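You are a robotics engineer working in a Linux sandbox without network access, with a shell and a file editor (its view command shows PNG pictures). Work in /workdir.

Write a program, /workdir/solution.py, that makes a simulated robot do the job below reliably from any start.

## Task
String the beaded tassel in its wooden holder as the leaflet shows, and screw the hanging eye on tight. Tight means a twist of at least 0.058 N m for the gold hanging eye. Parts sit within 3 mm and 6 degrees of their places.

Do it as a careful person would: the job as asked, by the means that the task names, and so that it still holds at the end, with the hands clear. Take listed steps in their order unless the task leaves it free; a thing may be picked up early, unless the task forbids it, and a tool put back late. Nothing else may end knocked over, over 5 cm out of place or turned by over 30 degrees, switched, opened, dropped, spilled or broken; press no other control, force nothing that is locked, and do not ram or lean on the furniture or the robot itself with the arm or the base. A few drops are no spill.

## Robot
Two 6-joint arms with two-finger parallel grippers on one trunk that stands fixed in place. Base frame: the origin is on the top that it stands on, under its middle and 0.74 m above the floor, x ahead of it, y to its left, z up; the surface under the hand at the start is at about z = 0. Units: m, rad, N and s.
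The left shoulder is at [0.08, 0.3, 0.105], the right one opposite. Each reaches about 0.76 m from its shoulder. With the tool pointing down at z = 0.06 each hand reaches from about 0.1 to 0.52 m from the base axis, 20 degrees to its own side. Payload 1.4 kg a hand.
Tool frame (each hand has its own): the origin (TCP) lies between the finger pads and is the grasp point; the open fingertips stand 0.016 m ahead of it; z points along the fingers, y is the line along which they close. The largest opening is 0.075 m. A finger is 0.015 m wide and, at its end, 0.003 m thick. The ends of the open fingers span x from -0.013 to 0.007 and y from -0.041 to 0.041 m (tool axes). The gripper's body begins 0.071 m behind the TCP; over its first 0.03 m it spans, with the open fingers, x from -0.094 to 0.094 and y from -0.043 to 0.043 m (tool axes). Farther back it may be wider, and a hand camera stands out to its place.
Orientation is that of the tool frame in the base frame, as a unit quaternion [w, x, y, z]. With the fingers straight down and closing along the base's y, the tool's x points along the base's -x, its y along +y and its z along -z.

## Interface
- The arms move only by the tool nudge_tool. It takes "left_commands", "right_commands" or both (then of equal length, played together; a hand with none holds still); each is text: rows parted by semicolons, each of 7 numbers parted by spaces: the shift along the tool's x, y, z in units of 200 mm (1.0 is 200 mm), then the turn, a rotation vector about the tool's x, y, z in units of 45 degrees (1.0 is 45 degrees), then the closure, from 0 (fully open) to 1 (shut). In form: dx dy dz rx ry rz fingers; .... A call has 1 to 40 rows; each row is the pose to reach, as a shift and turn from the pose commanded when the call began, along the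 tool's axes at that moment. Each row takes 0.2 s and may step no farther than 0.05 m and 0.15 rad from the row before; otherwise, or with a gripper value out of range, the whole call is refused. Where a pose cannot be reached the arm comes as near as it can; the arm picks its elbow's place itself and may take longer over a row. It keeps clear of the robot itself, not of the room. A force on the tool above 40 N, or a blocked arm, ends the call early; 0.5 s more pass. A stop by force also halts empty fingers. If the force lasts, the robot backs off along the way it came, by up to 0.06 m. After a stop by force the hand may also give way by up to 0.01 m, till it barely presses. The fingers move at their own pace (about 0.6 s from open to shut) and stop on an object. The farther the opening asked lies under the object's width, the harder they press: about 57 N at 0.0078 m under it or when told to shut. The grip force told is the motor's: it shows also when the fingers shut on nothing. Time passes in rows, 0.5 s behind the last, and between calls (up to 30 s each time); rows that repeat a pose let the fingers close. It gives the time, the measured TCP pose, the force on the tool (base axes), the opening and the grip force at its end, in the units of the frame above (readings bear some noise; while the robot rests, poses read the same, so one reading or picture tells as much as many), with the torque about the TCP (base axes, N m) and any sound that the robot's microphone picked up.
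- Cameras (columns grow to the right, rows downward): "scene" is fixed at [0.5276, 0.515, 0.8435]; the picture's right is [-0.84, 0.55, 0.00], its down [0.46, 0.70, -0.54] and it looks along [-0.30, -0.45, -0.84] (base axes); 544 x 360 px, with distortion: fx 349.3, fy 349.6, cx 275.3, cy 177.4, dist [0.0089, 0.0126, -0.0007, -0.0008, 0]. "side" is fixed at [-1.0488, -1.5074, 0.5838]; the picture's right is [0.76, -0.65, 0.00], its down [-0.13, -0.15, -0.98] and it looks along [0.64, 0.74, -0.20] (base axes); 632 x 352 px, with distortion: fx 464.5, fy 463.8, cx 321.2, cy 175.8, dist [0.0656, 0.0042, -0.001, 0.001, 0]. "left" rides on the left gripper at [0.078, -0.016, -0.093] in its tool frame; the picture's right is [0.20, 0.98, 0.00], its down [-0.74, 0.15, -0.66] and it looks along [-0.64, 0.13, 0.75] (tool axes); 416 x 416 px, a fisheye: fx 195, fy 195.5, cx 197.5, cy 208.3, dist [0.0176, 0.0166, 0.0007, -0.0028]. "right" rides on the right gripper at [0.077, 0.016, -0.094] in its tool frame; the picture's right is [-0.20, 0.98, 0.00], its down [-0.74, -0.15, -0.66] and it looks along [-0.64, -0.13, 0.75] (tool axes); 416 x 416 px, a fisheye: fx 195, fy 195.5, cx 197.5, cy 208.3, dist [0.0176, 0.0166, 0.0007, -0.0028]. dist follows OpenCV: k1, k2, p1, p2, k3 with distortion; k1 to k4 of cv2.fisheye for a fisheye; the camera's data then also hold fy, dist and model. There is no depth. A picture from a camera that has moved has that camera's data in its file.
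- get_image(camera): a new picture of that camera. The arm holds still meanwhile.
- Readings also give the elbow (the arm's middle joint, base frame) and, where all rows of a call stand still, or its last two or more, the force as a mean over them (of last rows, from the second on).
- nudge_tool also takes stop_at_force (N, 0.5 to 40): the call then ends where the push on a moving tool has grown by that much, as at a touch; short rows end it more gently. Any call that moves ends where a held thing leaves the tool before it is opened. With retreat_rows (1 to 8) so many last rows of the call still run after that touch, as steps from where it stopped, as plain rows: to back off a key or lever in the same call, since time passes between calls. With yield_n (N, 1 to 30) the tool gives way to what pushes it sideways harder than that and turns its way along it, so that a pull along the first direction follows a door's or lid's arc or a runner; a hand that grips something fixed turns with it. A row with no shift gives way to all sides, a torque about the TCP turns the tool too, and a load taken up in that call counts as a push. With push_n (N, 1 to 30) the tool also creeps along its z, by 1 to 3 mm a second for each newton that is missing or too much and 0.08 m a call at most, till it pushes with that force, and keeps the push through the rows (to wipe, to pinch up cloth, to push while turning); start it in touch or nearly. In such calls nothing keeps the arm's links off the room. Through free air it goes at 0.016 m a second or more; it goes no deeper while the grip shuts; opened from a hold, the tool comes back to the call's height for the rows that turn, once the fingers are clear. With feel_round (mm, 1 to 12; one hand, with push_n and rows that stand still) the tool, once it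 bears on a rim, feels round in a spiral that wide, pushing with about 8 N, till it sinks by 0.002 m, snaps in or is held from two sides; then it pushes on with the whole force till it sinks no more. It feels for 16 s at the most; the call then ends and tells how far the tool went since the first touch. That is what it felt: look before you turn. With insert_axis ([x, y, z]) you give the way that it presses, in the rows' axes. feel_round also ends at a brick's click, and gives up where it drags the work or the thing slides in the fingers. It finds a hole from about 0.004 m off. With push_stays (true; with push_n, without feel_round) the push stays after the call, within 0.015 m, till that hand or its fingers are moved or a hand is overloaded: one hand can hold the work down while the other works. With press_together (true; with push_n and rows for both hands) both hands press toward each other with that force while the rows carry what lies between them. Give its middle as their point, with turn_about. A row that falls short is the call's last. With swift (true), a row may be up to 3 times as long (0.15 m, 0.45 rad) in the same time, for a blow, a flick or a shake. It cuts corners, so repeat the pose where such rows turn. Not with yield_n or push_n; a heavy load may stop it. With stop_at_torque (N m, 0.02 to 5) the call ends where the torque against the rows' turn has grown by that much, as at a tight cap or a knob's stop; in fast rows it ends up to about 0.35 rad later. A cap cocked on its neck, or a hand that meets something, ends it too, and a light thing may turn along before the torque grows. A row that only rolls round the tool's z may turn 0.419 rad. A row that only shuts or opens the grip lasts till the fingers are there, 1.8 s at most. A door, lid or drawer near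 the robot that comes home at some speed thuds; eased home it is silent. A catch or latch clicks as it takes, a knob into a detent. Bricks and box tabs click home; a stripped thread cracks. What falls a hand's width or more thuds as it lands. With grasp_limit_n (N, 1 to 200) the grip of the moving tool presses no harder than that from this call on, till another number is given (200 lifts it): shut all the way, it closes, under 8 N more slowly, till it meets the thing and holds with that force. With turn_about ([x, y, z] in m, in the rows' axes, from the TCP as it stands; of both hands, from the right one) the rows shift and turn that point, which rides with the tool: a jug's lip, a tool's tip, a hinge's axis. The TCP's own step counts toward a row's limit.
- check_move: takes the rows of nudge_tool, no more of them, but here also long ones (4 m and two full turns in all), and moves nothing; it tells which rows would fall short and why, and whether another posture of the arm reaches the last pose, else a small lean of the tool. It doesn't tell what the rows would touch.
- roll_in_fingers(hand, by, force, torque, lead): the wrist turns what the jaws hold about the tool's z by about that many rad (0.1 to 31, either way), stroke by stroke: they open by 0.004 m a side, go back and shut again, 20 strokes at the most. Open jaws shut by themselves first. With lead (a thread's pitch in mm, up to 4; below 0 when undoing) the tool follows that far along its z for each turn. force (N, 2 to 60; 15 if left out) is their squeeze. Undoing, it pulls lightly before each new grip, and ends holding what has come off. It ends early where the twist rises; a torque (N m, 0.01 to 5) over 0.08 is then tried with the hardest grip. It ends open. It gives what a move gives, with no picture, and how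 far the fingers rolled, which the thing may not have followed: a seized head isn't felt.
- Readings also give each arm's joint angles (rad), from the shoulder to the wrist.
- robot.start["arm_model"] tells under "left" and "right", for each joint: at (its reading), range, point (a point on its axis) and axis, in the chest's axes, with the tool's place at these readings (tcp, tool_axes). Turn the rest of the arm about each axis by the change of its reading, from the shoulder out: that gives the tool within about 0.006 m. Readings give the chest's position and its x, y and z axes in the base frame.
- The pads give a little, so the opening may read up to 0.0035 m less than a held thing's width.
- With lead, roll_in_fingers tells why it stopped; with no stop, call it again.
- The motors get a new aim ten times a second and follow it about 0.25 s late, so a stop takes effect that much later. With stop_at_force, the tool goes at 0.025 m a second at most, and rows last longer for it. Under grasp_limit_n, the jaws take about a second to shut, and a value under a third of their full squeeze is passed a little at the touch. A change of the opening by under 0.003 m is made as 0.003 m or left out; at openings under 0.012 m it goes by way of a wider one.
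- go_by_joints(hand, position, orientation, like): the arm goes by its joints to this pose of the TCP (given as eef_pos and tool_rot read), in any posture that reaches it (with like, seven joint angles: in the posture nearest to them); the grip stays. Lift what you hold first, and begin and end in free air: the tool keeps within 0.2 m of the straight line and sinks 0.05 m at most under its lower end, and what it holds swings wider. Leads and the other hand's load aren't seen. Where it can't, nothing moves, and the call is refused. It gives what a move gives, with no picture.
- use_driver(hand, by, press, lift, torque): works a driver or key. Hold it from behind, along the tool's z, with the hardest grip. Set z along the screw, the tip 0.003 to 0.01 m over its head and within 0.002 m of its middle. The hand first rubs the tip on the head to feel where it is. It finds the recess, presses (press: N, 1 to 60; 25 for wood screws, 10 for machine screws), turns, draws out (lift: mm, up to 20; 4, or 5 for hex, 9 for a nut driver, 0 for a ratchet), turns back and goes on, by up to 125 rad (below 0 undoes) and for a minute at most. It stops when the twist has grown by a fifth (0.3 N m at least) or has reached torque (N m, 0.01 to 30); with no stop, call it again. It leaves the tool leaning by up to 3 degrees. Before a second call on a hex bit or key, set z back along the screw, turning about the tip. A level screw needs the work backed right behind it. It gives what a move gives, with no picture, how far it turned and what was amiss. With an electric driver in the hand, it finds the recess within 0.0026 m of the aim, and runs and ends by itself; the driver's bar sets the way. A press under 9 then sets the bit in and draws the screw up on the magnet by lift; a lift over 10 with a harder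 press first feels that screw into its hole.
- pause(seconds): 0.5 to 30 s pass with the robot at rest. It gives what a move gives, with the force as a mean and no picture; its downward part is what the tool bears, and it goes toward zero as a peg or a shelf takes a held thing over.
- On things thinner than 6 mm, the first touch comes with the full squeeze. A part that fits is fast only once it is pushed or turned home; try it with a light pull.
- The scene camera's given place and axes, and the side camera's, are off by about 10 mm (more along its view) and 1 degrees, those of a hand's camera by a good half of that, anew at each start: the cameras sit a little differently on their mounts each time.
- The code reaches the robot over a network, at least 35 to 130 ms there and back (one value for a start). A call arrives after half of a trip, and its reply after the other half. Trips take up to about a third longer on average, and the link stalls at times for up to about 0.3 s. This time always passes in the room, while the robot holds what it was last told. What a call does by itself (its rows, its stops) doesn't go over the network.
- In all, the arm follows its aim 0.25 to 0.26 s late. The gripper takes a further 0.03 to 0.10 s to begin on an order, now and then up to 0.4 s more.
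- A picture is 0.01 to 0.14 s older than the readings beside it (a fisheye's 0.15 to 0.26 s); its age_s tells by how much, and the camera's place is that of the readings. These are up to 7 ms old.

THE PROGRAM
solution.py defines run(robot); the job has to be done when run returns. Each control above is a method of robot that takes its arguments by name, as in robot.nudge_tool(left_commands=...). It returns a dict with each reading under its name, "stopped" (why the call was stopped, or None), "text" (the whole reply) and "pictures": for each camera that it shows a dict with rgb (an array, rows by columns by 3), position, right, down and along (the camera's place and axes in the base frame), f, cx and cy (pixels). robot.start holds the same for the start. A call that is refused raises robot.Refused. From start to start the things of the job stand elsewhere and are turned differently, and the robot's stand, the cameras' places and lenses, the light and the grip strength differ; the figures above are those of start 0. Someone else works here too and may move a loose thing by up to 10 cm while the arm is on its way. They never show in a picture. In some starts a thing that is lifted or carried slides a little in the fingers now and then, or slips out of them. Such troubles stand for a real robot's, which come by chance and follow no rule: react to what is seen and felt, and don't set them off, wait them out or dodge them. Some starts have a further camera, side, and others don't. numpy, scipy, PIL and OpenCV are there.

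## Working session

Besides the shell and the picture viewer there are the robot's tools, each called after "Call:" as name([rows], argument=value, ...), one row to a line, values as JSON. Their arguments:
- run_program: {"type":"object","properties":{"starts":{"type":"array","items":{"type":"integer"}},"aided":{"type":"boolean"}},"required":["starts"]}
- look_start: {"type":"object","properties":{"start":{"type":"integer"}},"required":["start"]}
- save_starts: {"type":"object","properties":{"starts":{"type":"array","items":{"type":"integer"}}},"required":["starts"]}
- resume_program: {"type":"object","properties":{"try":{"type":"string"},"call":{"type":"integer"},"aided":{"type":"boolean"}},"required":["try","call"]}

Start 0 reads:
time: 0.0
left_eef_pos: [0.3984, 0.2927, 0.1132]
left_tool_rot: [-0.003, -0.002, 1.0, -0.007]
left_force: [-0.4, 0.1, -0.4]
left_torque: [-0.02, 0.02, 0.01]
left_finger_gap: 0.075
left_finger_force: 0.0
left_joint angles: [0.012, 0.438, 0.0, 1.339, 1.372, 1.557, 0.017]
left_elbow: [0.1922, 0.2981, 0.3441]
right_eef_pos: [0.3995, -0.2952, 0.1213]
right_tool_rot: [-0.007, -0.01, 1.0, 0.006]
right_force: [0.2, 0.9, -0.4]
right_torque: [0.01, -0.04, 0.0]
right_finger_gap: 0.075
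right_finger_force: 0.0
right_joint angles: [0.009, 0.452, 0.0, 1.285, 1.419, 1.559, -0.009]
right_elbow: [0.195, -0.299, 0.3421]
chest position: [0.0001, -0.0001, 0.1049]
chest axes: [[1.0, 0.0, 0.0], [0.0, 1.0, 0.0], [0.0, 0.0, 1.0]]
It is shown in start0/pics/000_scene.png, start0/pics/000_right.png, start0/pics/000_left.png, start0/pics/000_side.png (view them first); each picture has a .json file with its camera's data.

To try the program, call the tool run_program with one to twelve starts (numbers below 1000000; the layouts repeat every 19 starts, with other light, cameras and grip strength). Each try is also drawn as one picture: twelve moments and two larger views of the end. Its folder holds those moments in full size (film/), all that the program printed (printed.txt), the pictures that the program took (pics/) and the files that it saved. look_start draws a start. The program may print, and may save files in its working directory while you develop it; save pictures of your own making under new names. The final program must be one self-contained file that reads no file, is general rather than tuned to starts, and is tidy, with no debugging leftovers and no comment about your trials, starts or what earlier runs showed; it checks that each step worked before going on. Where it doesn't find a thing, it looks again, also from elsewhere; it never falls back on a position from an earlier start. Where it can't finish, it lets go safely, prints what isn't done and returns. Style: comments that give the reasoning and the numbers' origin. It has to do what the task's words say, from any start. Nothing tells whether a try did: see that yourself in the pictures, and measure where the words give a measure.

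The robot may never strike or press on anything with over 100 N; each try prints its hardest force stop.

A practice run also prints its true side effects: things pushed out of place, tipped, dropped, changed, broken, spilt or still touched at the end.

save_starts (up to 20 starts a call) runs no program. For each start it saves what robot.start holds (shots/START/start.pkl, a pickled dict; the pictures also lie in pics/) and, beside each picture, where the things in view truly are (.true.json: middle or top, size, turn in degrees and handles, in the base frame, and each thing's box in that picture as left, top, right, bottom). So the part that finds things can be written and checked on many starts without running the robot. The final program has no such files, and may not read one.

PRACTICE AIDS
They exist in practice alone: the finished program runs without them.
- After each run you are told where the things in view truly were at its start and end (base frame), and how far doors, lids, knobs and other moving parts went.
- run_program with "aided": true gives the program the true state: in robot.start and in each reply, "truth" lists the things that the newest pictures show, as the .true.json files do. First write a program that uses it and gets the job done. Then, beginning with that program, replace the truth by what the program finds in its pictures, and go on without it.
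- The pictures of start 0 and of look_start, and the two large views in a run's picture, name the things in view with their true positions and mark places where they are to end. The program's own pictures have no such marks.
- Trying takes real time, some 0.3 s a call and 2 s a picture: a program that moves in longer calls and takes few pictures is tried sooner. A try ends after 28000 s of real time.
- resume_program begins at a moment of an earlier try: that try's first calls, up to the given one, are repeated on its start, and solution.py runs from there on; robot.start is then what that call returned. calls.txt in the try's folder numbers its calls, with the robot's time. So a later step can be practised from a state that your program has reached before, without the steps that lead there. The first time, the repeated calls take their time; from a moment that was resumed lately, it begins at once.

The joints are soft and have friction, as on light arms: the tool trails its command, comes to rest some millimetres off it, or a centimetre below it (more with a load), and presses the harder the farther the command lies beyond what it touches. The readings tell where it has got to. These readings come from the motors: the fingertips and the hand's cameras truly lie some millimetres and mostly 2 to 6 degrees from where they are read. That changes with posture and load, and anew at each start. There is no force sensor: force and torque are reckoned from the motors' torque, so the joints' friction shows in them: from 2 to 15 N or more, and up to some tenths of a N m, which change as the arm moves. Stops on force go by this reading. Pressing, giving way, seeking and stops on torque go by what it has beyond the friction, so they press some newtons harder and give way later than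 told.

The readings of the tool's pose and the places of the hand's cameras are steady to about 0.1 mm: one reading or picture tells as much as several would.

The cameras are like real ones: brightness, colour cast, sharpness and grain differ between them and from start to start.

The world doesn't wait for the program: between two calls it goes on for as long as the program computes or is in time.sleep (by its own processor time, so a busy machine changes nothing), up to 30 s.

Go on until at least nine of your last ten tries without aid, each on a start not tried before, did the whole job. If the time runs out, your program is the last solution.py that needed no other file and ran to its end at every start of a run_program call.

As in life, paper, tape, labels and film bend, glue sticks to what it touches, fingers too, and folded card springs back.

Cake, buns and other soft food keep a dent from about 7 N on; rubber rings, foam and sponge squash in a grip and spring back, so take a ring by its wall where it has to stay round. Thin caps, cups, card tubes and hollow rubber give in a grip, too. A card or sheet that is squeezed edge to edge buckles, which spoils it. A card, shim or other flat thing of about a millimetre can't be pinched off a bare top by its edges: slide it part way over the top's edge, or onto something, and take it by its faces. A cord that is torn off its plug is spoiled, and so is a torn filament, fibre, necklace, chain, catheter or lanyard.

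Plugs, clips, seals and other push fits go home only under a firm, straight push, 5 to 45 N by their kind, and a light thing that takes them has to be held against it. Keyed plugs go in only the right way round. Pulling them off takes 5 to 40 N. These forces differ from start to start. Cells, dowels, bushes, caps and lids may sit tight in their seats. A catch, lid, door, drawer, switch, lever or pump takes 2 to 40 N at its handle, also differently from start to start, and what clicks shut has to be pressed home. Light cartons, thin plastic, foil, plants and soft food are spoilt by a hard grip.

```bash
cd /workdir; ls -laR . | head -60; cat start0/pics/*.json
```

```text
.:
total 16
drwxr-xr-x  4 agent agent 4096 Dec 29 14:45 .
drwxr-xr-x 22 root  root  4096 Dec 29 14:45 ..
drwxr-xr-x  2 agent agent 4096 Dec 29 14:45 pics
drwxr-xr-x  3 agent agent 4096 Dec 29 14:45 start0

./pics:
total 8
drwxr-xr-x 2 agent agent 4096 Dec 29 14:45 .
drwxr-xr-x 4 agent agent 4096 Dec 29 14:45 ..

./start0:
total 12
drwxr-xr-x 3 agent agent 4096 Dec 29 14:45 .
drwxr-xr-x 4 agent agent 4096 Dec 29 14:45 ..
drwxr-xr-x 2 agent agent 4096 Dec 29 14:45 pics

./start0/pics:
total 1060
drwxr-xr-x 2 agent agent   4096 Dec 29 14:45 .
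drwxr-xr-x 3 agent agent   4096 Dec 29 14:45 ..
-rw-r--r-- 1 agent agent    273 Jan  1  1970 000_left.json
-rw-r--r-- 1 agent agent 227461 Jan  1  1970 000_left.png
-rw-r--r-- 1 agent agent    276 Jan  1  1970 000_right.json
-rw-r--r-- 1 agent agent 230664 Jan  1  1970 000_right.png
-rw-r--r-- 1 agent agent    276 Jan  1  1970 000_scene.json
-rw-r--r-- 1 agent agent 272040 Jan  1  1970 000_scene.png
-rw-r--r-- 1 agent agent    276 Jan  1  1970 000_side.json
-rw-r--r-- 1 agent agent 323548 Jan  1  1970 000_side.png
{"position": [0.3212, 0.2766, 0.2066], "right": [-0.2083, 0.978, -0.0126], "down": [0.7413, 0.1662, 0.6502], "along": [0.638, 0.1262, -0.7596], "f": 195.0, "cx": 197.5, "cy": 208.3, "fy": 195.5, "dist": [0.0176, 0.0166, 0.0007, -0.0028], "model": "fisheye", "age_s": 0.168}{"position": [0.3245, -0.2813, 0.2168], "right": [0.1838, 0.9829, 0.0087], "down": [0.7506, -0.1461, 0.6444], "along": [0.6347, -0.1119, -0.7647], "f": 195.0, "cx": 197.5, "cy": 208.3, "fy": 195.5, "dist": [0.0176, 0.0166, 0.0007, -0.0028], "model": "fisheye", "age_s": 0.163}{"position": [0.5276, 0.515, 0.8435], "right": [-0.8377, 0.5461, 0.0], "down": [0.4593, 0.7046, -0.5409], "along": [-0.2954, -0.4531, -0.8411], "f": 349.3, "cx": 275.3, "cy": 177.4, "fy": 349.6, "dist": [0.0089, 0.0126, -0.0007, -0.0008, 0], "model": "radial", "age_s": 0.076}{"position": [-1.0488, -1.5074, 0.5838], "right": [0.7576, -0.6527, 0.0], "down": [-0.1319, -0.1531, -0.9794], "along": [0.6393, 0.7419, -0.2021], "f": 464.5, "cx": 321.2, "cy": 175.8, "fy": 463.8, "dist": [0.0656, 0.0042, -0.001, 0.001, 0], "model": "radial", "age_s": 0.094}
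```

View /workdir/start0/pics/000_scene.png

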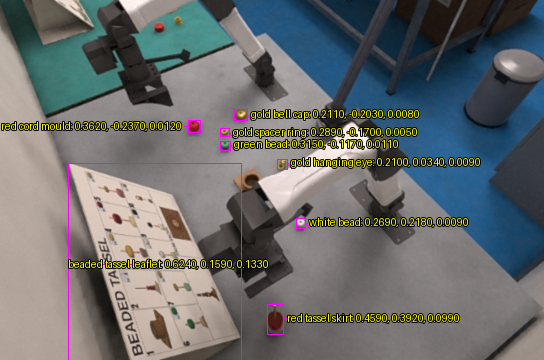

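View /workdir/start0/pics/000_right.png

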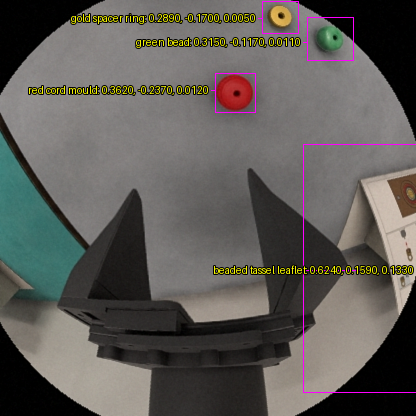

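View /workdir/start0/pics/000_left.png

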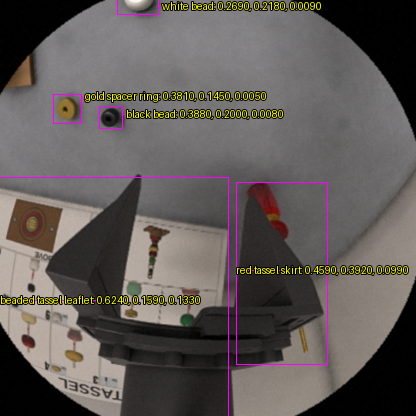

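View /workdir/start0/pics/000_side.png

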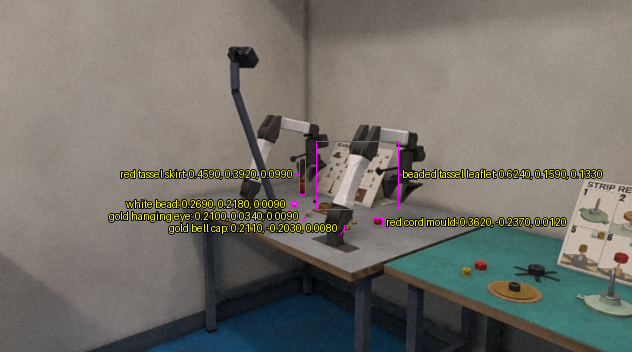

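Call:
save_starts(starts=[0,1,2,3,4,5,6,7,8,9,10,11,12,13,14,15,16,17,18])

```text
shots/0: start.pkl, pics/000_scene.true.json, pics/000_right.true.json, pics/000_left.true.json, pics/000_side.true.json
shots/1: start.pkl, pics/000_scene.true.json, pics/000_right.true.json, pics/000_left.true.json, pics/000_side.true.json
shots/2: start.pkl, pics/000_scene.true.json, pics/000_right.true.json, pics/000_left.true.json, pics/000_side.true.json
shots/3: start.pkl, pics/000_scene.true.json, pics/000_right.true.json, pics/000_left.true.json, pics/000_side.true.json
shots/4: start.pkl, pics/000_scene.true.json, pics/000_right.true.json, pics/000_left.true.json, pics/000_side.true.json
shots/5: start.pkl, pics/000_scene.true.json, pics/000_right.true.json, pics/000_left.true.json, pics/000_side.true.json
shots/6: start.pkl, pics/000_scene.true.json, pics/000_right.true.json, pics/000_left.true.json, pics/000_side.true.json
shots/7: start.pkl, pics/000_scene.true.json, pics/000_right.true.json, pics/000_left.true.json, pics/000_side.true.json
shots/8: start.pkl, pics/000_scene.true.json, pics/000_right.true.json, pics/000_left.true.json, pics/000_side.true.json
shots/9: start.pkl, pics/000_scene.true.json, pics/000_right.true.json, pics/000_left.true.json, pics/000_side.true.json
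shots/10: start.pkl, pics/000_scene.true.json, pics/000_right.true.json, pics/000_left.true.json, pics/000_side.true.json
shots/11: start.pkl, pics/000_scene.true.json, pics/000_right.true.json, pics/000_left.true.json, pics/000_side.true.json
shots/12: start.pkl, pics/000_scene.true.json, pics/000_right.true.json, pics/000_left.true.json, pics/000_side.true.json
shots/13: start.pkl, pics/000_scene.true.json, pics/000_right.true.json, pics/000_left.true.json, pics/000_side.true.json
shots/14: start.pkl, pics/000_scene.true.json, pics/000_right.true.json, pics/000_left.true.json, pics/000_side.true.json
shots/15: start.pkl, pics/000_scene.true.json, pics/000_right.true.json, pics/000_left.true.json, pics/000_side.true.json
shots/16: start.pkl, pics/000_scene.true.json, pics/000_right.true.json, pics/000_left.true.json, pics/000_side.true.json
shots/17: start.pkl, pics/000_scene.true.json, pics/000_right.true.json, pics/000_left.true.json, pics/000_side.true.json
shots/18: start.pkl, pics/000_scene.true.json, pics/000_right.true.json, pics/000_left.true.json, pics/000_side.true.json
```

```bash
cd /workdir; nproc; free -g; python3 -c "
import sys, numpy, scipy, cv2, PIL; print(sys.version, numpy.__version__, scipy.__version__, cv2.__version__, PIL.__version__)"; pip list 2>/dev/null | head -80
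```

```text
2
               total        used        free      shared  buff/cache   available
Mem:               3           0           3           0           0           3
Swap:              0           0           0
3.13.15 (main, Aug  5 2026, 12:25:43) [GCC 15.3.0] 2.3.5 1.16.1 4.12.0 12.3.0
```

```bash
cd /workdir; ls shots/0 shots/0/pics; cat shots/0/pics/000_scene.true.json; echo; cat shots/0/pics/000_left.true.json; echo; python3 -c "
import pickle
d=pickle.load(open('shots/0/start.pkl','rb'))
for k,v in d.items():
    if k=='pictures':
        for c,p in v.items(): print(c,{a:(b if a!='rgb' else b.shape) for a,b in p.items()})
    else: print(k,':',v)
"
```

```text
shots/0:
pics
start.pkl

shots/0/pics:
000_left.json
000_left.png
000_left.true.json
000_right.json
000_right.png
000_right.true.json
000_scene.json
000_scene.png
000_scene.true.json
000_side.json
000_side.png
000_side.true.json
{"time_s": 0.0, "things": [{"name": "red tassel skirt", "centre": [0.459, 0.392, 0.099], "size": [0.036, 0.036, 0.198], "yaw": 91.0, "tilt": 0, "foot_top_z": [0.0, 0.198], "box": [267, 304, 283, 334]}, {"name": "gold bell cap", "centre": [0.211, -0.203, 0.008], "size": [0.04, 0.04, 0.016], "yaw": -31.0, "tilt": 0, "foot_top_z": [0.0, 0.016], "box": [234, 109, 247, 120]}, {"name": "red cord mould", "centre": [0.362, -0.237, 0.012], "size": [0.036, 0.036, 0.024], "yaw": 18.0, "tilt": 0, "foot_top_z": [0.0, 0.024], "box": [188, 120, 200, 132]}, {"name": "gold spacer ring", "centre": [0.289, -0.17, 0.005], "size": [0.024, 0.024, 0.009], "yaw": 154.0, "tilt": 0, "foot_top_z": [0.0, 0.009], "box": [220, 128, 229, 136]}, {"name": "green bead", "centre": [0.315, -0.117, 0.011], "size": [0.029, 0.029, 0.021], "yaw": 65.0, "tilt": 0, "foot_top_z": [0.0, 0.021], "box": [220, 141, 230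, 150]}, {"name": "gold spacer ring", "centre": [0.381, 0.145, 0.005], "size": [0.024, 0.024, 0.009], "yaw": -40.0, "tilt": 0, "foot_top_z": [0.0, 0.009]}, {"name": "white bead", "centre": [0.269, 0.218, 0.009], "size": [0.024, 0.024, 0.018], "yaw": -179.0, "tilt": 0, "foot_top_z": [0.0, 0.018], "box": [296, 218, 305, 228]}, {"name": "black bead", "centre": [0.388, 0.2, 0.008], "size": [0.02, 0.02, 0.015], "yaw": 169.0, "tilt": 0, "foot_top_z": [0.0, 0.015]}, {"name": "gold hanging eye", "centre": [0.21, 0.034, 0.009], "size": [0.021, 0.019, 0.032], "yaw": 117.0, "tilt": 90, "foot_top_z": [-0.002, 0.021], "box": [277, 159, 287, 169]}, {"name": "beaded tassel leaflet", "centre": [0.624, 0.159, 0.133], "size": [0.42, 0.193, 0.265], "yaw": -92.0, "tilt": 0, "foot_top_z": [0.0, 0.265], "box": [68, 163, 241, 362]}]}
{"time_s": 0.0, "things": [{"name": "red tassel skirt", "centre": [0.459, 0.392, 0.099], "size": [0.036, 0.036, 0.198], "yaw": 91.0, "tilt": 0, "foot_top_z": [0.0, 0.198], "box": [236, 182, 327, 364]}, {"name": "gold bell cap", "centre": [0.211, -0.203, 0.008], "size": [0.04, 0.04, 0.016], "yaw": -31.0, "tilt": 0, "foot_top_z": [0.0, 0.016]}, {"name": "red cord mould", "centre": [0.362, -0.237, 0.012], "size": [0.036, 0.036, 0.024], "yaw": 18.0, "tilt": 0, "foot_top_z": [0.0, 0.024]}, {"name": "gold spacer ring", "centre": [0.289, -0.17, 0.005], "size": [0.024, 0.024, 0.009], "yaw": 154.0, "tilt": 0, "foot_top_z": [0.0, 0.009]}, {"name": "green bead", "centre": [0.315, -0.117, 0.011], "size": [0.029, 0.029, 0.021], "yaw": 65.0, "tilt": 0, "foot_top_z": [0.0, 0.021]}, {"name": "gold spacer ring", "centre": [0.381, 0.145, 0.005], "size": [0.024, 0.024, 0.009], "yaw": -40.0, "tilt": 0, "foot_top_z": [0.0, 0.009], "box": [53, 94, 81, 123]}, {"name": "white bead", "centre":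 [0.269, 0.218, 0.009], "size": [0.024, 0.024, 0.018], "yaw": -179.0, "tilt": 0, "foot_top_z": [0.0, 0.018], "box": [117, -19, 158, 14]}, {"name": "black bead", "centre": [0.388, 0.2, 0.008], "size": [0.02, 0.02, 0.015], "yaw": 169.0, "tilt": 0, "foot_top_z": [0.0, 0.015], "box": [99, 106, 122, 128]}, {"name": "gold hanging eye", "centre": [0.21, 0.034, 0.009], "size": [0.021, 0.019, 0.032], "yaw": 117.0, "tilt": 90, "foot_top_z": [-0.002, 0.021]}, {"name": "beaded tassel leaflet", "centre": [0.624, 0.159, 0.133], "size": [0.42, 0.193, 0.265], "yaw": -92.0, "tilt": 0, "foot_top_z": [0.0, 0.265], "box": [-33, 177, 228, 420]}]}
stopped : None
text : time: 0.0
left_eef_pos: [0.3984, 0.2927, 0.1132]
left_tool_rot: [-0.003, -0.002, 1.0, -0.007]
left_force: [-0.4, 0.1, -0.4]
left_torque: [-0.02, 0.02, 0.01]
left_finger_gap: 0.075
left_finger_force: 0.0
left_joint angles: [0.012, 0.438, 0.0, 1.339, 1.372, 1.557, 0.017]
left_elbow: [0.1922, 0.2981, 0.3441]
right_eef_pos: [0.3995, -0.2952, 0.1213]
right_tool_rot: [-0.007, -0.01, 1.0, 0.006]
right_force: [0.2, 0.9, -0.4]
right_torque: [0.01, -0.04, 0.0]
right_finger_gap: 0.075
right_finger_force: 0.0
right_joint angles: [0.009, 0.452, 0.0, 1.285, 1.419, 1.559, -0.009]
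right_elbow: [0.195, -0.299, 0.3421]
chest position: [0.0001, -0.0001, 0.1049]
chest axes: [[1.0, 0.0, 0.0], [0.0, 1.0, 0.0], [0.0, 0.0, 1.0]]
time : 0.0
left_eef_pos : [0.3984, 0.2927, 0.1132]
left_tool_rot : [-0.003, -0.002, 1.0, -0.007]
left_force : [-0.4, 0.1, -0.4]
left_torque : [-0.02, 0.02, 0.01]
left_finger_gap : 0.075
left_finger_force : 0.0
left_joint angles : [0.012, 0.438, 0.0, 1.339, 1.372, 1.557, 0.017]
left_elbow : [0.1922, 0.2981, 0.3441]
right_eef_pos : [0.3995, -0.2952, 0.1213]
right_tool_rot : [-0.007, -0.01, 1.0, 0.006]
right_force : [0.2, 0.9, -0.4]
right_torque : [0.01, -0.04, 0.0]
right_finger_gap : 0.075
right_finger_force : 0.0
right_joint angles : [0.009, 0.452, 0.0, 1.285, 1.419, 1.559, -0.009]
right_elbow : [0.195, -0.299, 0.3421]
chest position : [0.0001, -0.0001, 0.1049]
chest axes : [[1.0, 0.0, 0.0], [0.0, 1.0, 0.0], [0.0, 0.0, 1.0]]
scene {'position': array([0.5276, 0.515 , 0.8435]), 'right': array([-0.8377,  0.5461,  0.    ]), 'down': array([ 0.4593,  0.7046, -0.5409]), 'along': array([-0.2954, -0.4531, -0.8411]), 'f': 349.3, 'cx': 275.3, 'cy': 177.4, 'fy': 349.6, 'dist': array([ 0.0089,  0.0126, -0.0007, -0.0008,  0.    ]), 'model': 'radial', 'age_s': 0.076, 'rgb': (360, 544, 3)}
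right {'position': array([ 0.3245, -0.2813,  0.2168]), 'right': array([0.1838, 0.9829, 0.0087]), 'down': array([ 0.7506, -0.1461,  0.6444]), 'along': array([ 0.6347, -0.1119, -0.7647]), 'f': 195.0, 'cx': 197.5, 'cy': 208.3, 'fy': 195.5, 'dist': array([ 0.0176,  0.0166,  0.0007, -0.0028]), 'model': 'fisheye', 'age_s': 0.163, 'rgb': (416, 416, 3)}
left {'position': array([0.3212, 0.2766, 0.2066]), 'right': array([-0.2083,  0.978 , -0.0126]), 'down': array([0.7413, 0.1662, 0.6502]), 'along': array([ 0.638 ,  0.1262, -0.7596]), 'f': 195.0, 'cx': 197.5, 'cy': 208.3, 'fy': 195.5, 'dist': array([ 0.0176,  0.0166,  0.0007, -0.0028]), 'model': 'fisheye', 'age_s': 0.168, 'rgb': (416, 416, 3)}
side {'position': array([-1.0488, -1.5074,  0.5838]), 'right': array([ 0.7576, -0.6527,  0.    ]), 'down': array([-0.1319, -0.1531, -0.9794]), 'along': array([ 0.6393,  0.7419, -0.2021]), 'f': 464.5, 'cx': 321.2, 'cy': 175.8, 'fy': 463.8, 'dist': array([ 0.0656,  0.0042, -0.001 ,  0.001 ,  0.    ]), 'model': 'radial', 'age_s': 0.094, 'rgb': (352, 632, 3)}
arm_model : {'left': {'at': [0.01222, 0.43773, 0.0, 1.33797, 1.37235, 1.55614, 0.0171], 'range': [[-2.58309, 3.01942], [-1.53589, 2.05949], [0.0, 0.0], [0.03491, 3.05433], [-1.53589, 1.53589], [0.03491, 3.10669], [-2.05949, 2.05949]], 'point': [[0.06, 0.3, -0.0409], [0.08, 0.2997, 0.0], [0.08, 0.2997, 0.0], [0.1919, 0.2984, 0.2392], [0.4439, 0.2953, 0.2481], [0.483, 0.2948, 0.1738], [0.4432, 0.2948, 0.1388]], 'axis': [[0.0, 0.0, -1.0], [0.0123, 0.9999, 0.0], [0.0, 0.0, 0.0], [0.0123, 0.9999, 0.0], [0.0123, 0.9999, 0.0], [0.9999, -0.0123, -0.0064], [0.0065, 0.0146, 0.9999]], 'slides': [False, False, False, False, False, False, False], 'tcp': [0.3984, 0.2926, 0.0081], 'tool_axes': [[-1.0, -0.0049, 0.0066], [-0.005, 0.9999, -0.0146], [-0.0065,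 -0.0146, -0.9999]]}, 'right': {'at': [0.0096, 0.45256, 0.0, 1.28509, 1.41895, 1.55928, -0.00908], 'range': [[-2.58309, 3.01942], [-1.53589, 2.05949], [0.0, 0.0], [0.03491, 3.05433], [-1.53589, 1.53589], [0.03491, 3.10669], [-2.05949, 2.05949]], 'point': [[0.06, -0.3, -0.0409], [0.08, -0.2998, 0.0], [0.08, -0.2998, 0.0], [0.1954, -0.2987, 0.2375], [0.447, -0.2963, 0.2559], [0.4854, -0.2959, 0.1813], [0.4454, -0.2959, 0.1466]], 'axis': [[0.0, 0.0, 1.0], [-0.0096, 1.0, 0.0], [0.0, 0.0, 0.0], [-0.0096, 1.0, 0.0], [-0.0096, 1.0, 0.0], [-0.9998, -0.0096, 0.0149], [-0.015, 0.0113, -0.9998]], 'slides': [False, False, False, False, False, False, False], 'tcp': [0.3994, -0.2952, 0.0163], 'tool_axes': [[-0.9997, -0.0186, 0.0148], [-0.0184, 0.9998, 0.0116], [-0.015, 0.0113, -0.9998]]}}
```

```bash
cd /workdir; python3 -c "
import json,glob
for s in range(19):
    seen={}
    for f in sorted(glob.glob(f'shots/{s}/pics/*.true.json')):
        d=json.load(open(f))
        if isinstance(d,dict): d=d.get('things',d)
        for t in d:
            k=(t['name'],tuple(t.get('middle',t.get('top'))))
            seen[k]=t
    print('---',s,[f.split('_')[-1][:-10] for f in sorted(glob.glob(f'shots/{s}/pics/*.true.json'))])
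    for k in sorted(seen): print('  ',{a:b for a,b in seen[k].items() if a!='box'})
" | head -150
```

```text
Traceback (most recent call last):
  File "<string>", line 9, in <module>
    k=(t['name'],tuple(t.get('middle',t.get('top'))))
                 ~~~~~^^^^^^^^^^^^^^^^^^^^^^^^^^^^^^
TypeError: 'NoneType' object is not iterable
```

```bash
cd /workdir; python3 -c "
import json,glob
for s in range(19):
    d=json.load(open(f'shots/{s}/pics/000_scene.true.json'))['things']
    print('---',s,[f.split('_')[-1][:-10] for f in sorted(glob.glob(f'shots/{s}/pics/*.true.json'))])
    for t in d: print('  ',t['name'],t['centre'],t['size'],t['yaw'],t['tilt'],[k for k in t if k not in ('name','centre','size','yaw','tilt','box','foot_top_z')])
"
```

```text
--- 0 ['left', 'right', 'scene', 'side']
   red tassel skirt [0.459, 0.392, 0.099] [0.036, 0.036, 0.198] 91.0 0 []
   gold bell cap [0.211, -0.203, 0.008] [0.04, 0.04, 0.016] -31.0 0 []
   red cord mould [0.362, -0.237, 0.012] [0.036, 0.036, 0.024] 18.0 0 []
   gold spacer ring [0.289, -0.17, 0.005] [0.024, 0.024, 0.009] 154.0 0 []
   green bead [0.315, -0.117, 0.011] [0.029, 0.029, 0.021] 65.0 0 []
   gold spacer ring [0.381, 0.145, 0.005] [0.024, 0.024, 0.009] -40.0 0 []
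   white bead [0.269, 0.218, 0.009] [0.024, 0.024, 0.018] -179.0 0 []
   black bead [0.388, 0.2, 0.008] [0.02, 0.02, 0.015] 169.0 0 []
   gold hanging eye [0.21, 0.034, 0.009] [0.021, 0.019, 0.032] 117.0 90 []
   beaded tassel leaflet [0.624, 0.159, 0.133] [0.42, 0.193, 0.265] -92.0 0 []
--- 1 ['left', 'right', 'scene', 'side']
   red tassel skirt [0.204, 0.149, 0.099] [0.036, 0.036, 0.198] 77.0 0 []
   gold bell cap [0.464, 0.253, 0.008] [0.04, 0.04, 0.016] -82.0 0 []
   red cord mould [0.218, -0.098, 0.012] [0.036, 0.036, 0.024] 6.0 0 []
   gold spacer ring [0.31, 0.288, 0.005] [0.024, 0.024, 0.009] 31.0 0 []
   green bead [0.396, 0.053, 0.011] [0.029, 0.029, 0.021] -106.0 0 []
   gold spacer ring [0.351, 0.47, 0.005] [0.024, 0.024, 0.009] -4.0 0 []
   white bead [0.305, -0.039, 0.009] [0.024, 0.024, 0.018] -142.0 0 []
   black bead [0.361, 0.337, 0.008] [0.02, 0.02, 0.015] 24.0 0 []
   gold hanging eye [0.369, -0.096, 0.009] [0.021, 0.019, 0.032] 115.0 90 []
   beaded tassel leaflet [0.621, 0.148, 0.133] [0.42, 0.193, 0.265] -85.0 0 []
--- 2 ['left', 'right', 'scene', 'side']
   red tassel skirt [0.184, -0.166, 0.099] [0.036, 0.036, 0.198] -102.0 0 []
   gold bell cap [0.36, 0.017, 0.008] [0.04, 0.04, 0.016] -75.0 0 []
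   red cord mould [0.355, -0.077, 0.012] [0.036, 0.036, 0.024] -47.0 0 []
   gold spacer ring [0.167, -0.007, 0.005] [0.024, 0.024, 0.009] -70.0 0 []
   green bead [0.196, 0.201, 0.011] [0.029, 0.029, 0.021] 154.0 0 []
   gold spacer ring [0.335, 0.122, 0.005] [0.024, 0.024, 0.009] 23.0 0 []
   white bead [0.342, -0.143, 0.009] [0.024, 0.024, 0.018] 173.0 0 []
   black bead [0.419, 0.229, 0.008] [0.02, 0.02, 0.015] 168.0 0 []
   gold hanging eye [0.165, -0.075, 0.009] [0.021, 0.019, 0.032] 6.0 90 []
   beaded tassel leaflet [0.528, -0.027, 0.133] [0.42, 0.193, 0.265] -93.0 0 []
--- 3 ['left', 'right', 'scene', 'side']
   red tassel skirt [0.234, 0.039, 0.099] [0.036, 0.036, 0.198] -72.0 0 []
   gold bell cap [0.318, 0.077, 0.008] [0.04, 0.04, 0.016] -23.0 0 []
   red cord mould [0.467, 0.021, 0.012] [0.036, 0.036, 0.024] 167.0 0 []
   gold spacer ring [0.363, -0.305, 0.005] [0.024, 0.024, 0.009] 135.0 0 []
   green bead [0.291, -0.216, 0.011] [0.029, 0.029, 0.021] 116.0 0 []
   gold spacer ring [0.141, 0.104, 0.005] [0.024, 0.024, 0.009] -139.0 0 []
   white bead [0.248, -0.113, 0.009] [0.024, 0.024, 0.018] 59.0 0 []
   black bead [0.176, 0.16, 0.008] [0.02, 0.02, 0.015] 9.0 0 []
   gold hanging eye [0.403, -0.189, 0.009] [0.021, 0.019, 0.032] -119.0 90 []
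   beaded tassel leaflet [0.648, -0.071, 0.133] [0.42, 0.193, 0.265] -91.0 0 []
--- 4 ['left', 'right', 'scene', 'side']
   red tassel skirt [0.437, -0.162, 0.099] [0.036, 0.036, 0.198] 138.0 0 []
   gold bell cap [0.254, 0.146, 0.008] [0.04, 0.04, 0.016] 66.0 0 []
   red cord mould [0.15, -0.049, 0.012] [0.036, 0.036, 0.024] 171.0 0 []
   gold spacer ring [0.393, -0.301, 0.005] [0.024, 0.024, 0.009] -31.0 0 []
   green bead [0.313, 0.254, 0.011] [0.029, 0.029, 0.021] 133.0 0 []
   gold spacer ring [0.333, 0.17, 0.005] [0.024, 0.024, 0.009] 31.0 0 []
   white bead [0.366, -0.24, 0.009] [0.024, 0.024, 0.018] -1.0 0 []
   black bead [0.178, 0.258, 0.008] [0.02, 0.02, 0.015] -153.0 0 []
   gold hanging eye [0.398, -0.094, 0.009] [0.021, 0.019, 0.032] -76.0 90 []
   beaded tassel leaflet [0.646, -0.051, 0.133] [0.42, 0.193, 0.265] -90.0 0 []
--- 5 ['left', 'right', 'scene', 'side']
   red tassel skirt [0.399, 0.217, 0.099] [0.036, 0.036, 0.198] 129.0 0 []
   gold bell cap [0.371, -0.137, 0.008] [0.04, 0.04, 0.016] -166.0 0 []
   red cord mould [0.093, -0.154, 0.012] [0.036, 0.036, 0.024] -34.0 0 []
   gold spacer ring [0.238, -0.272, 0.005] [0.024, 0.024, 0.009] -168.0 0 []
   green bead [0.249, -0.06, 0.011] [0.029, 0.029, 0.021] 8.0 0 []
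   gold spacer ring [0.232, 0.112, 0.005] [0.024, 0.024, 0.009] -47.0 0 []
   white bead [0.24, -0.134, 0.009] [0.024, 0.024, 0.018] -167.0 0 []
   black bead [0.503, 0.339, 0.008] [0.02, 0.02, 0.015] 63.0 0 []
   gold hanging eye [0.414, 0.003, 0.009] [0.021, 0.019, 0.032] 170.0 90 []
   beaded tassel leaflet [0.603, 0.041, 0.133] [0.42, 0.193, 0.265] -102.0 0 []
--- 6 ['left', 'right', 'scene', 'side']
   red tassel skirt [0.368, -0.008, 0.099] [0.036, 0.036, 0.198] 8.0 0 []
   gold bell cap [0.088, 0.069, 0.008] [0.04, 0.04, 0.016] -179.0 0 []
   red cord mould [0.326, -0.122, 0.012] [0.036, 0.036, 0.024] 7.0 0 []
   gold spacer ring [0.247, 0.178, 0.005] [0.024, 0.024, 0.009] -180.0 0 []
   green bead [0.401, 0.125, 0.011] [0.029, 0.029, 0.021] 27.0 0 []
   gold spacer ring [0.432, 0.438, 0.005] [0.024, 0.024, 0.009] 158.0 0 []
   white bead [0.484, -0.02, 0.009] [0.024, 0.024, 0.018] 43.0 0 []
   black bead [0.263, 0.073, 0.008] [0.02, 0.02, 0.015] -79.0 0 []
   gold hanging eye [0.178, -0.162, 0.009] [0.021, 0.019, 0.032] 66.0 90 []
   beaded tassel leaflet [0.582, 0.284, 0.133] [0.42, 0.193, 0.265] -88.0 0 []
--- 7 ['left', 'right', 'scene', 'side']
   red tassel skirt [0.23, -0.105, 0.099] [0.036, 0.036, 0.198] -152.0 0 []
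   gold bell cap [0.315, -0.356, 0.008] [0.04, 0.04, 0.016] -17.0 0 []
   red cord mould [0.177, -0.232, 0.012] [0.036, 0.036, 0.024] 102.0 0 []
   gold spacer ring [0.08, -0.005, 0.005] [0.024, 0.024, 0.009] 126.0 0 []
   green bead [0.276, 0.205, 0.011] [0.029, 0.029, 0.021] 73.0 0 []
   gold spacer ring [0.155, -0.02, 0.005] [0.024, 0.024, 0.009] -76.0 0 []
   white bead [0.429, -0.096, 0.009] [0.024, 0.024, 0.018] -9.0 0 []
   black bead [0.482, 0.258, 0.008] [0.02, 0.02, 0.015] 174.0 0 []
   gold hanging eye [0.27, -0.217, 0.009] [0.021, 0.019, 0.032] 93.0 90 []
   beaded tassel leaflet [0.598, -0.037, 0.133] [0.42, 0.193, 0.265] -91.0 0 []
--- 8 ['left', 'right', 'scene', 'side']
   red tassel skirt [0.299, 0.393, 0.099] [0.036, 0.036, 0.198] 120.0 0 []
   gold bell cap [0.238, 0.279, 0.008] [0.04, 0.04, 0.016] -16.0 0 []
   red cord mould [0.303, 0.29, 0.012] [0.036, 0.036, 0.024] -121.0 0 []
   gold spacer ring [0.237, 0.036, 0.005] [0.024, 0.024, 0.009] 97.0 0 []
   green bead [0.393, 0.342, 0.011] [0.029, 0.029, 0.021] 144.0 0 []
   gold spacer ring [0.282, 0.454, 0.005] [0.024, 0.024, 0.009] 69.0 0 []
   white bead [0.107, 0.18, 0.009] [0.024, 0.024, 0.018] -49.0 0 []
   black bead [0.393, 0.063, 0.008] [0.02, 0.02, 0.015] -9.0 0 []
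   gold hanging eye [0.321, 0.012, 0.009] [0.021, 0.019, 0.032] -57.0 90 []
   beaded tassel leaflet [0.579, 0.09, 0.133] [0.42, 0.193, 0.265] -95.0 0 []
--- 9 ['left', 'right', 'scene', 'side']
   red tassel skirt [0.336, 0.253, 0.099] [0.036, 0.036, 0.198] 128.0 0 []
   gold bell cap [0.423, -0.055, 0.008] [0.04, 0.04, 0.016] -23.0 0 []
   red cord mould [0.121, -0.052, 0.012] [0.036, 0.036, 0.024] 97.0 0 []
   gold spacer ring [0.335, -0.007, 0.005] [0.024, 0.024, 0.009] -27.0 0 []
   green bead [0.348, -0.176, 0.011] [0.029, 0.029, 0.021] 125.0 0 []
   gold spacer ring [0.279, 0.138, 0.005] [0.024, 0.024, 0.009] -160.0 0 []
   white bead [0.342, -0.238, 0.009] [0.024, 0.024, 0.018] 113.0 0 []
   black bead [0.207, 0.02, 0.008] [0.02, 0.02, 0.015] 28.0 0 []
   gold hanging eye [0.291, -0.244, 0.009] [0.021, 0.019, 0.032] -55.0 90 []
   beaded tassel leaflet [0.58, -0.117, 0.133] [0.42, 0.193, 0.265] -85.0 0 []
--- 10 ['left', 'right', 'scene', 'side']
   red tassel skirt [0.08, -0.023, 0.099] [0.036, 0.036, 0.198] 85.0 0 []
   gold bell cap [0.399, -0.024, 0.008] [0.04, 0.04, 0.016] -17.0 0 []
   red cord mould [0.336, -0.236, 0.012] [0.036, 0.036, 0.024] 163.0 0 []
   gold spacer ring [0.199, -0.197, 0.005] [0.024, 0.024, 0.009] 86.0 0 []
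   green bead [0.297, 0.221, 0.011] [0.029, 0.029, 0.021] 159.0 0 []
   gold spacer ring [0.276, 0.155, 0.005] [0.024, 0.024, 0.009] -41.0 0 []
   white bead [0.197, -0.125, 0.009] [0.024, 0.024, 0.018] 27.0 0 []
   black bead [0.41, 0.316, 0.008] [0.02, 0.02, 0.015] 159.0 0 []
   gold hanging eye [0.488, -0.274, 0.009] [0.021, 0.019, 0.032] 83.0 90 []
   beaded tassel leaflet [0.635, -0.107, 0.133] [0.42, 0.193, 0.265] -88.0 0 []
--- 11 ['left', 'right', 'scene', 'side']
   red tassel skirt [0.207, -0.054, 0.099] [0.036, 0.036, 0.198] -50.0 0 []
   gold bell cap [0.372, 0.111, 0.008] [0.04, 0.04, 0.016] 14.0 0 []
   red cord mould [0.296, 0.12, 0.012] [0.036, 0.036, 0.024] 41.0 0 []
   gold spacer ring [0.424, -0.234, 0.005] [0.024, 0.024, 0.009] -116.0 0 []
   green bead [0.22, 0.002, 0.011] [0.029, 0.029, 0.021] 174.0 0 []
   gold spacer ring [0.1, 0.01, 0.005] [0.024, 0.024, 0.009] 142.0 0 []
   white bead [0.421, 0.013, 0.009] [0.024, 0.024, 0.018] -50.0 0 []
   black bead [0.312, 0.303, 0.008] [0.02, 0.02, 0.015] 95.0 0 []
   gold hanging eye [0.453, -0.164, 0.009] [0.021, 0.019, 0.032] -7.0 90 []
   beaded tassel leaflet [0.641, -0.05, 0.133] [0.42, 0.193, 0.265] -90.0 0 []
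--- 12 ['left', 'right', 'scene', 'side']
   red tassel skirt [0.368, 0.339, 0.099] [0.036, 0.036, 0.198] -4.0 0 []
   gold bell cap [0.329, 0.186, 0.008] [0.04, 0.04, 0.016] -153.0 0 []
   red cord mould [0.259, -0.297, 0.012] [0.036, 0.036, 0.024] 35.0 0 []
   gold spacer ring [0.133, 0.136, 0.005] [0.024, 0.024, 0.009] -42.0 0 []
   green bead [0.355, -0.097, 0.011] [0.029, 0.029, 0.021] 61.0 0 []
   gold spacer ring [0.239, 0.155, 0.005] [0.024, 0.024, 0.009] 128.0 0 []
   white bead [0.382, -0.007, 0.009] [0.024, 0.024, 0.018] 63.0 0 []
   black bead [0.172, 0.273, 0.008] [0.02, 0.02, 0.015] 156.0 0 []
   gold hanging eye [0.289, -0.17, 0.009] [0.021, 0.019, 0.032] -99.0 90 []
   beaded tassel leaflet [0.581, -0.011, 0.133] [0.42, 0.193, 0.265] -71.0 0 []
--- 13 ['left', 'right', 'scene', 'side']
   red tassel skirt [0.313, 0.385, 0.099] [0.036, 0.036, 0.198] 164.0 0 []
   gold bell cap [0.227, 0.246, 0.008] [0.04, 0.04, 0.016] 11.0 0 []
   red cord mould [0.387, -0.032, 0.012] [0.036, 0.036, 0.024] -158.0 0 []
   gold spacer ring [0.083, -0.096, 0.005] [0.024, 0.024, 0.009] 37.0 0 []
   green bead [0.201, 0.173, 0.011] [0.029, 0.029, 0.021] -91.0 0 []
   gold spacer ring [0.358, 0.303, 0.005] [0.024, 0.024, 0.009] -137.0 0 []
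   white bead [0.231, 0.055, 0.009] [0.024, 0.024, 0.018] -47.0 0 []
   black bead [0.317, 0.164, 0.008] [0.02, 0.02, 0.015] 76.0 0 []
   gold hanging eye [0.338, -0.126, 0.009] [0.021, 0.019, 0.032] -158.0 90 []
   beaded tassel leaflet [0.561, 0.161, 0.133] [0.42, 0.193, 0.265] -91.0 0 []
--- 14 ['left', 'right', 'scene', 'side']
   red tassel skirt [0.407, -0.216, 0.099] [0.036, 0.036, 0.198] -144.0 0 []
   gold bell cap [0.284, -0.205, 0.008] [0.04, 0.04, 0.016] -17.0 0 []
   red cord mould [0.403, 0.108, 0.012] [0.036, 0.036, 0.024] -16.0 0 []
   gold spacer ring [0.149, -0.231, 0.005] [0.024, 0.024, 0.009] -36.0 0 []
   green bead [0.184, 0.134, 0.011] [0.029, 0.029, 0.021] -12.0 0 []
   gold spacer ring [0.26, 0.25, 0.005] [0.024, 0.024, 0.009] 50.0 0 []
   white bead [0.271, 0.152, 0.009] [0.024, 0.024, 0.018] 103.0 0 []
   black bead [0.402, 0.175, 0.008] [0.02, 0.02, 0.015] -35.0 0 []
   gold hanging eye [0.311, -0.084, 0.009] [0.021, 0.019, 0.032] -95.0 90 []
   beaded tassel leaflet [0.591, 0.14, 0.133] [0.42, 0.193, 0.265] -83.0 0 []
--- 15 ['left', 'right', 'scene', 'side']
   red tassel skirt [0.321, 0.201, 0.099] [0.036, 0.036, 0.198] -10.0 0 []
   gold bell cap [0.246, 0.15, 0.008] [0.04, 0.04, 0.016] 111.0 0 []
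   red cord mould [0.357, 0.026, 0.012] [0.036, 0.036, 0.024] 160.0 0 []
   gold spacer ring [0.258, -0.216, 0.005] [0.024, 0.024, 0.009] -61.0 0 []
   green bead [0.175, 0.19, 0.011] [0.029, 0.029, 0.021] 65.0 0 []
   gold spacer ring [0.235, 0.33, 0.005] [0.024, 0.024, 0.009] 40.0 0 []
   white bead [0.22, -0.045, 0.009] [0.024, 0.024, 0.018] 37.0 0 []
   black bead [0.412, 0.015, 0.008] [0.02, 0.02, 0.015] -99.0 0 []
   gold hanging eye [0.298, -0.09, 0.009] [0.021, 0.019, 0.032] 85.0 90 []
   beaded tassel leaflet [0.583, -0.035, 0.133] [0.42, 0.193, 0.265] -87.0 0 []
--- 16 ['left', 'right', 'scene', 'side']
   red tassel skirt [0.203, -0.117, 0.099] [0.036, 0.036, 0.198] -79.0 0 []
   gold bell cap [0.42, -0.228, 0.008] [0.04, 0.04, 0.016] 75.0 0 []
   red cord mould [0.118, 0.022, 0.012] [0.036, 0.036, 0.024] 76.0 0 []
   gold spacer ring [0.476, -0.302, 0.005] [0.024, 0.024, 0.009] 22.0 0 []
   green bead [0.196, 0.098, 0.011] [0.029, 0.029, 0.021] 18.0 0 []
   gold spacer ring [0.347, -0.009, 0.005] [0.024, 0.024, 0.009] 158.0 0 []
   white bead [0.337, -0.071, 0.009] [0.024, 0.024, 0.018] 124.0 0 []
   black bead [0.266, 0.185, 0.008] [0.02, 0.02, 0.015] -40.0 0 []
   gold hanging eye [0.18, -0.043, 0.009] [0.021, 0.019, 0.032] -52.0 90 []
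   beaded tassel leaflet [0.587, 0.032, 0.133] [0.42, 0.193, 0.265] -91.0 0 []
--- 17 ['left', 'right', 'scene', 'side']
   red tassel skirt [0.247, 0.072, 0.099] [0.036, 0.036, 0.198] 12.0 0 []
   gold bell cap [0.294, -0.35, 0.008] [0.04, 0.04, 0.016] 93.0 0 []
   red cord mould [0.431, -0.044, 0.012] [0.036, 0.036, 0.024] -147.0 0 []
   gold spacer ring [0.403, -0.103, 0.005] [0.024, 0.024, 0.009] 135.0 0 []
   green bead [0.232, -0.065, 0.011] [0.029, 0.029, 0.021] -161.0 0 []
   gold spacer ring [0.292, 0.229, 0.005] [0.024, 0.024, 0.009] 9.0 0 []
   white bead [0.239, -0.237, 0.009] [0.024, 0.024, 0.018] 126.0 0 []
   black bead [0.327, 0.076, 0.008] [0.02, 0.02, 0.015] 101.0 0 []
   gold hanging eye [0.141, -0.175, 0.009] [0.021, 0.019, 0.032] -162.0 90 []
   beaded tassel leaflet [0.595, 0.024, 0.133] [0.42, 0.193, 0.265] -83.0 0 []
--- 18 ['left', 'right', 'scene', 'side']
   red tassel skirt [0.196, 0.058, 0.099] [0.036, 0.036, 0.198] 40.0 0 []
   gold bell cap [0.403, 0.172, 0.008] [0.04, 0.04, 0.016] -121.0 0 []
   red cord mould [0.204, 0.126, 0.012] [0.036, 0.036, 0.024] -99.0 0 []
   gold spacer ring [0.341, -0.108, 0.005] [0.024, 0.024, 0.009] -110.0 0 []
   green bead [0.146, 0.227, 0.011] [0.029, 0.029, 0.021] -124.0 0 []
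   gold spacer ring [0.376, 0.275, 0.005] [0.024, 0.024, 0.009] -113.0 0 []
   white bead [0.367, -0.236, 0.009] [0.024, 0.024, 0.018] -154.0 0 []
   black bead [0.422, 0.042, 0.008] [0.02, 0.02, 0.015] -1.0 0 []
   gold hanging eye [0.194, -0.078, 0.009] [0.021, 0.019, 0.032] 67.0 90 []
   beaded tassel leaflet [0.574, -0.065, 0.133] [0.42, 0.193, 0.265] -84.0 0 []
```

```bash
cd /workdir; mkdir -p v; python3 -c "
from PIL import Image
import glob
for g in range(0,19,6):
    ims=[Image.open(f'shots/{s}/pics/000_scene.png') for s in range(g,min(g+6,19))]
    print([i.size for i in ims])
    W=Image.new('RGB',(640*3,400*2))
    for k,i in enumerate(ims): W.paste(i,(640*(k%3),400*(k//3)))
    W.save(f'v/scenes{g}.png')
"
```

```text
[(544, 360), (544, 360), (544, 360), (544, 360), (544, 360), (544, 360)]
[(544, 360), (544, 360), (544, 360), (544, 360), (544, 360), (544, 360)]
[(544, 360), (544, 360), (544, 360), (544, 360), (544, 360), (544, 360)]
[(544, 360)]
```

```bash
cd /workdir; python3 -c "
from PIL import Image
import glob
for g in range(0,19,6):
    ims=[Image.open(f'shots/{s}/pics/000_scene.png') for s in range(g,min(g+6,19))]
    W=Image.new('RGB',(544*3,360*2))
    for k,i in enumerate(ims): W.paste(i,(544*(k%3),360*(k//3)))
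    W.save(f'v/scenes{g}.png')
"
```

```text
(no output)
```

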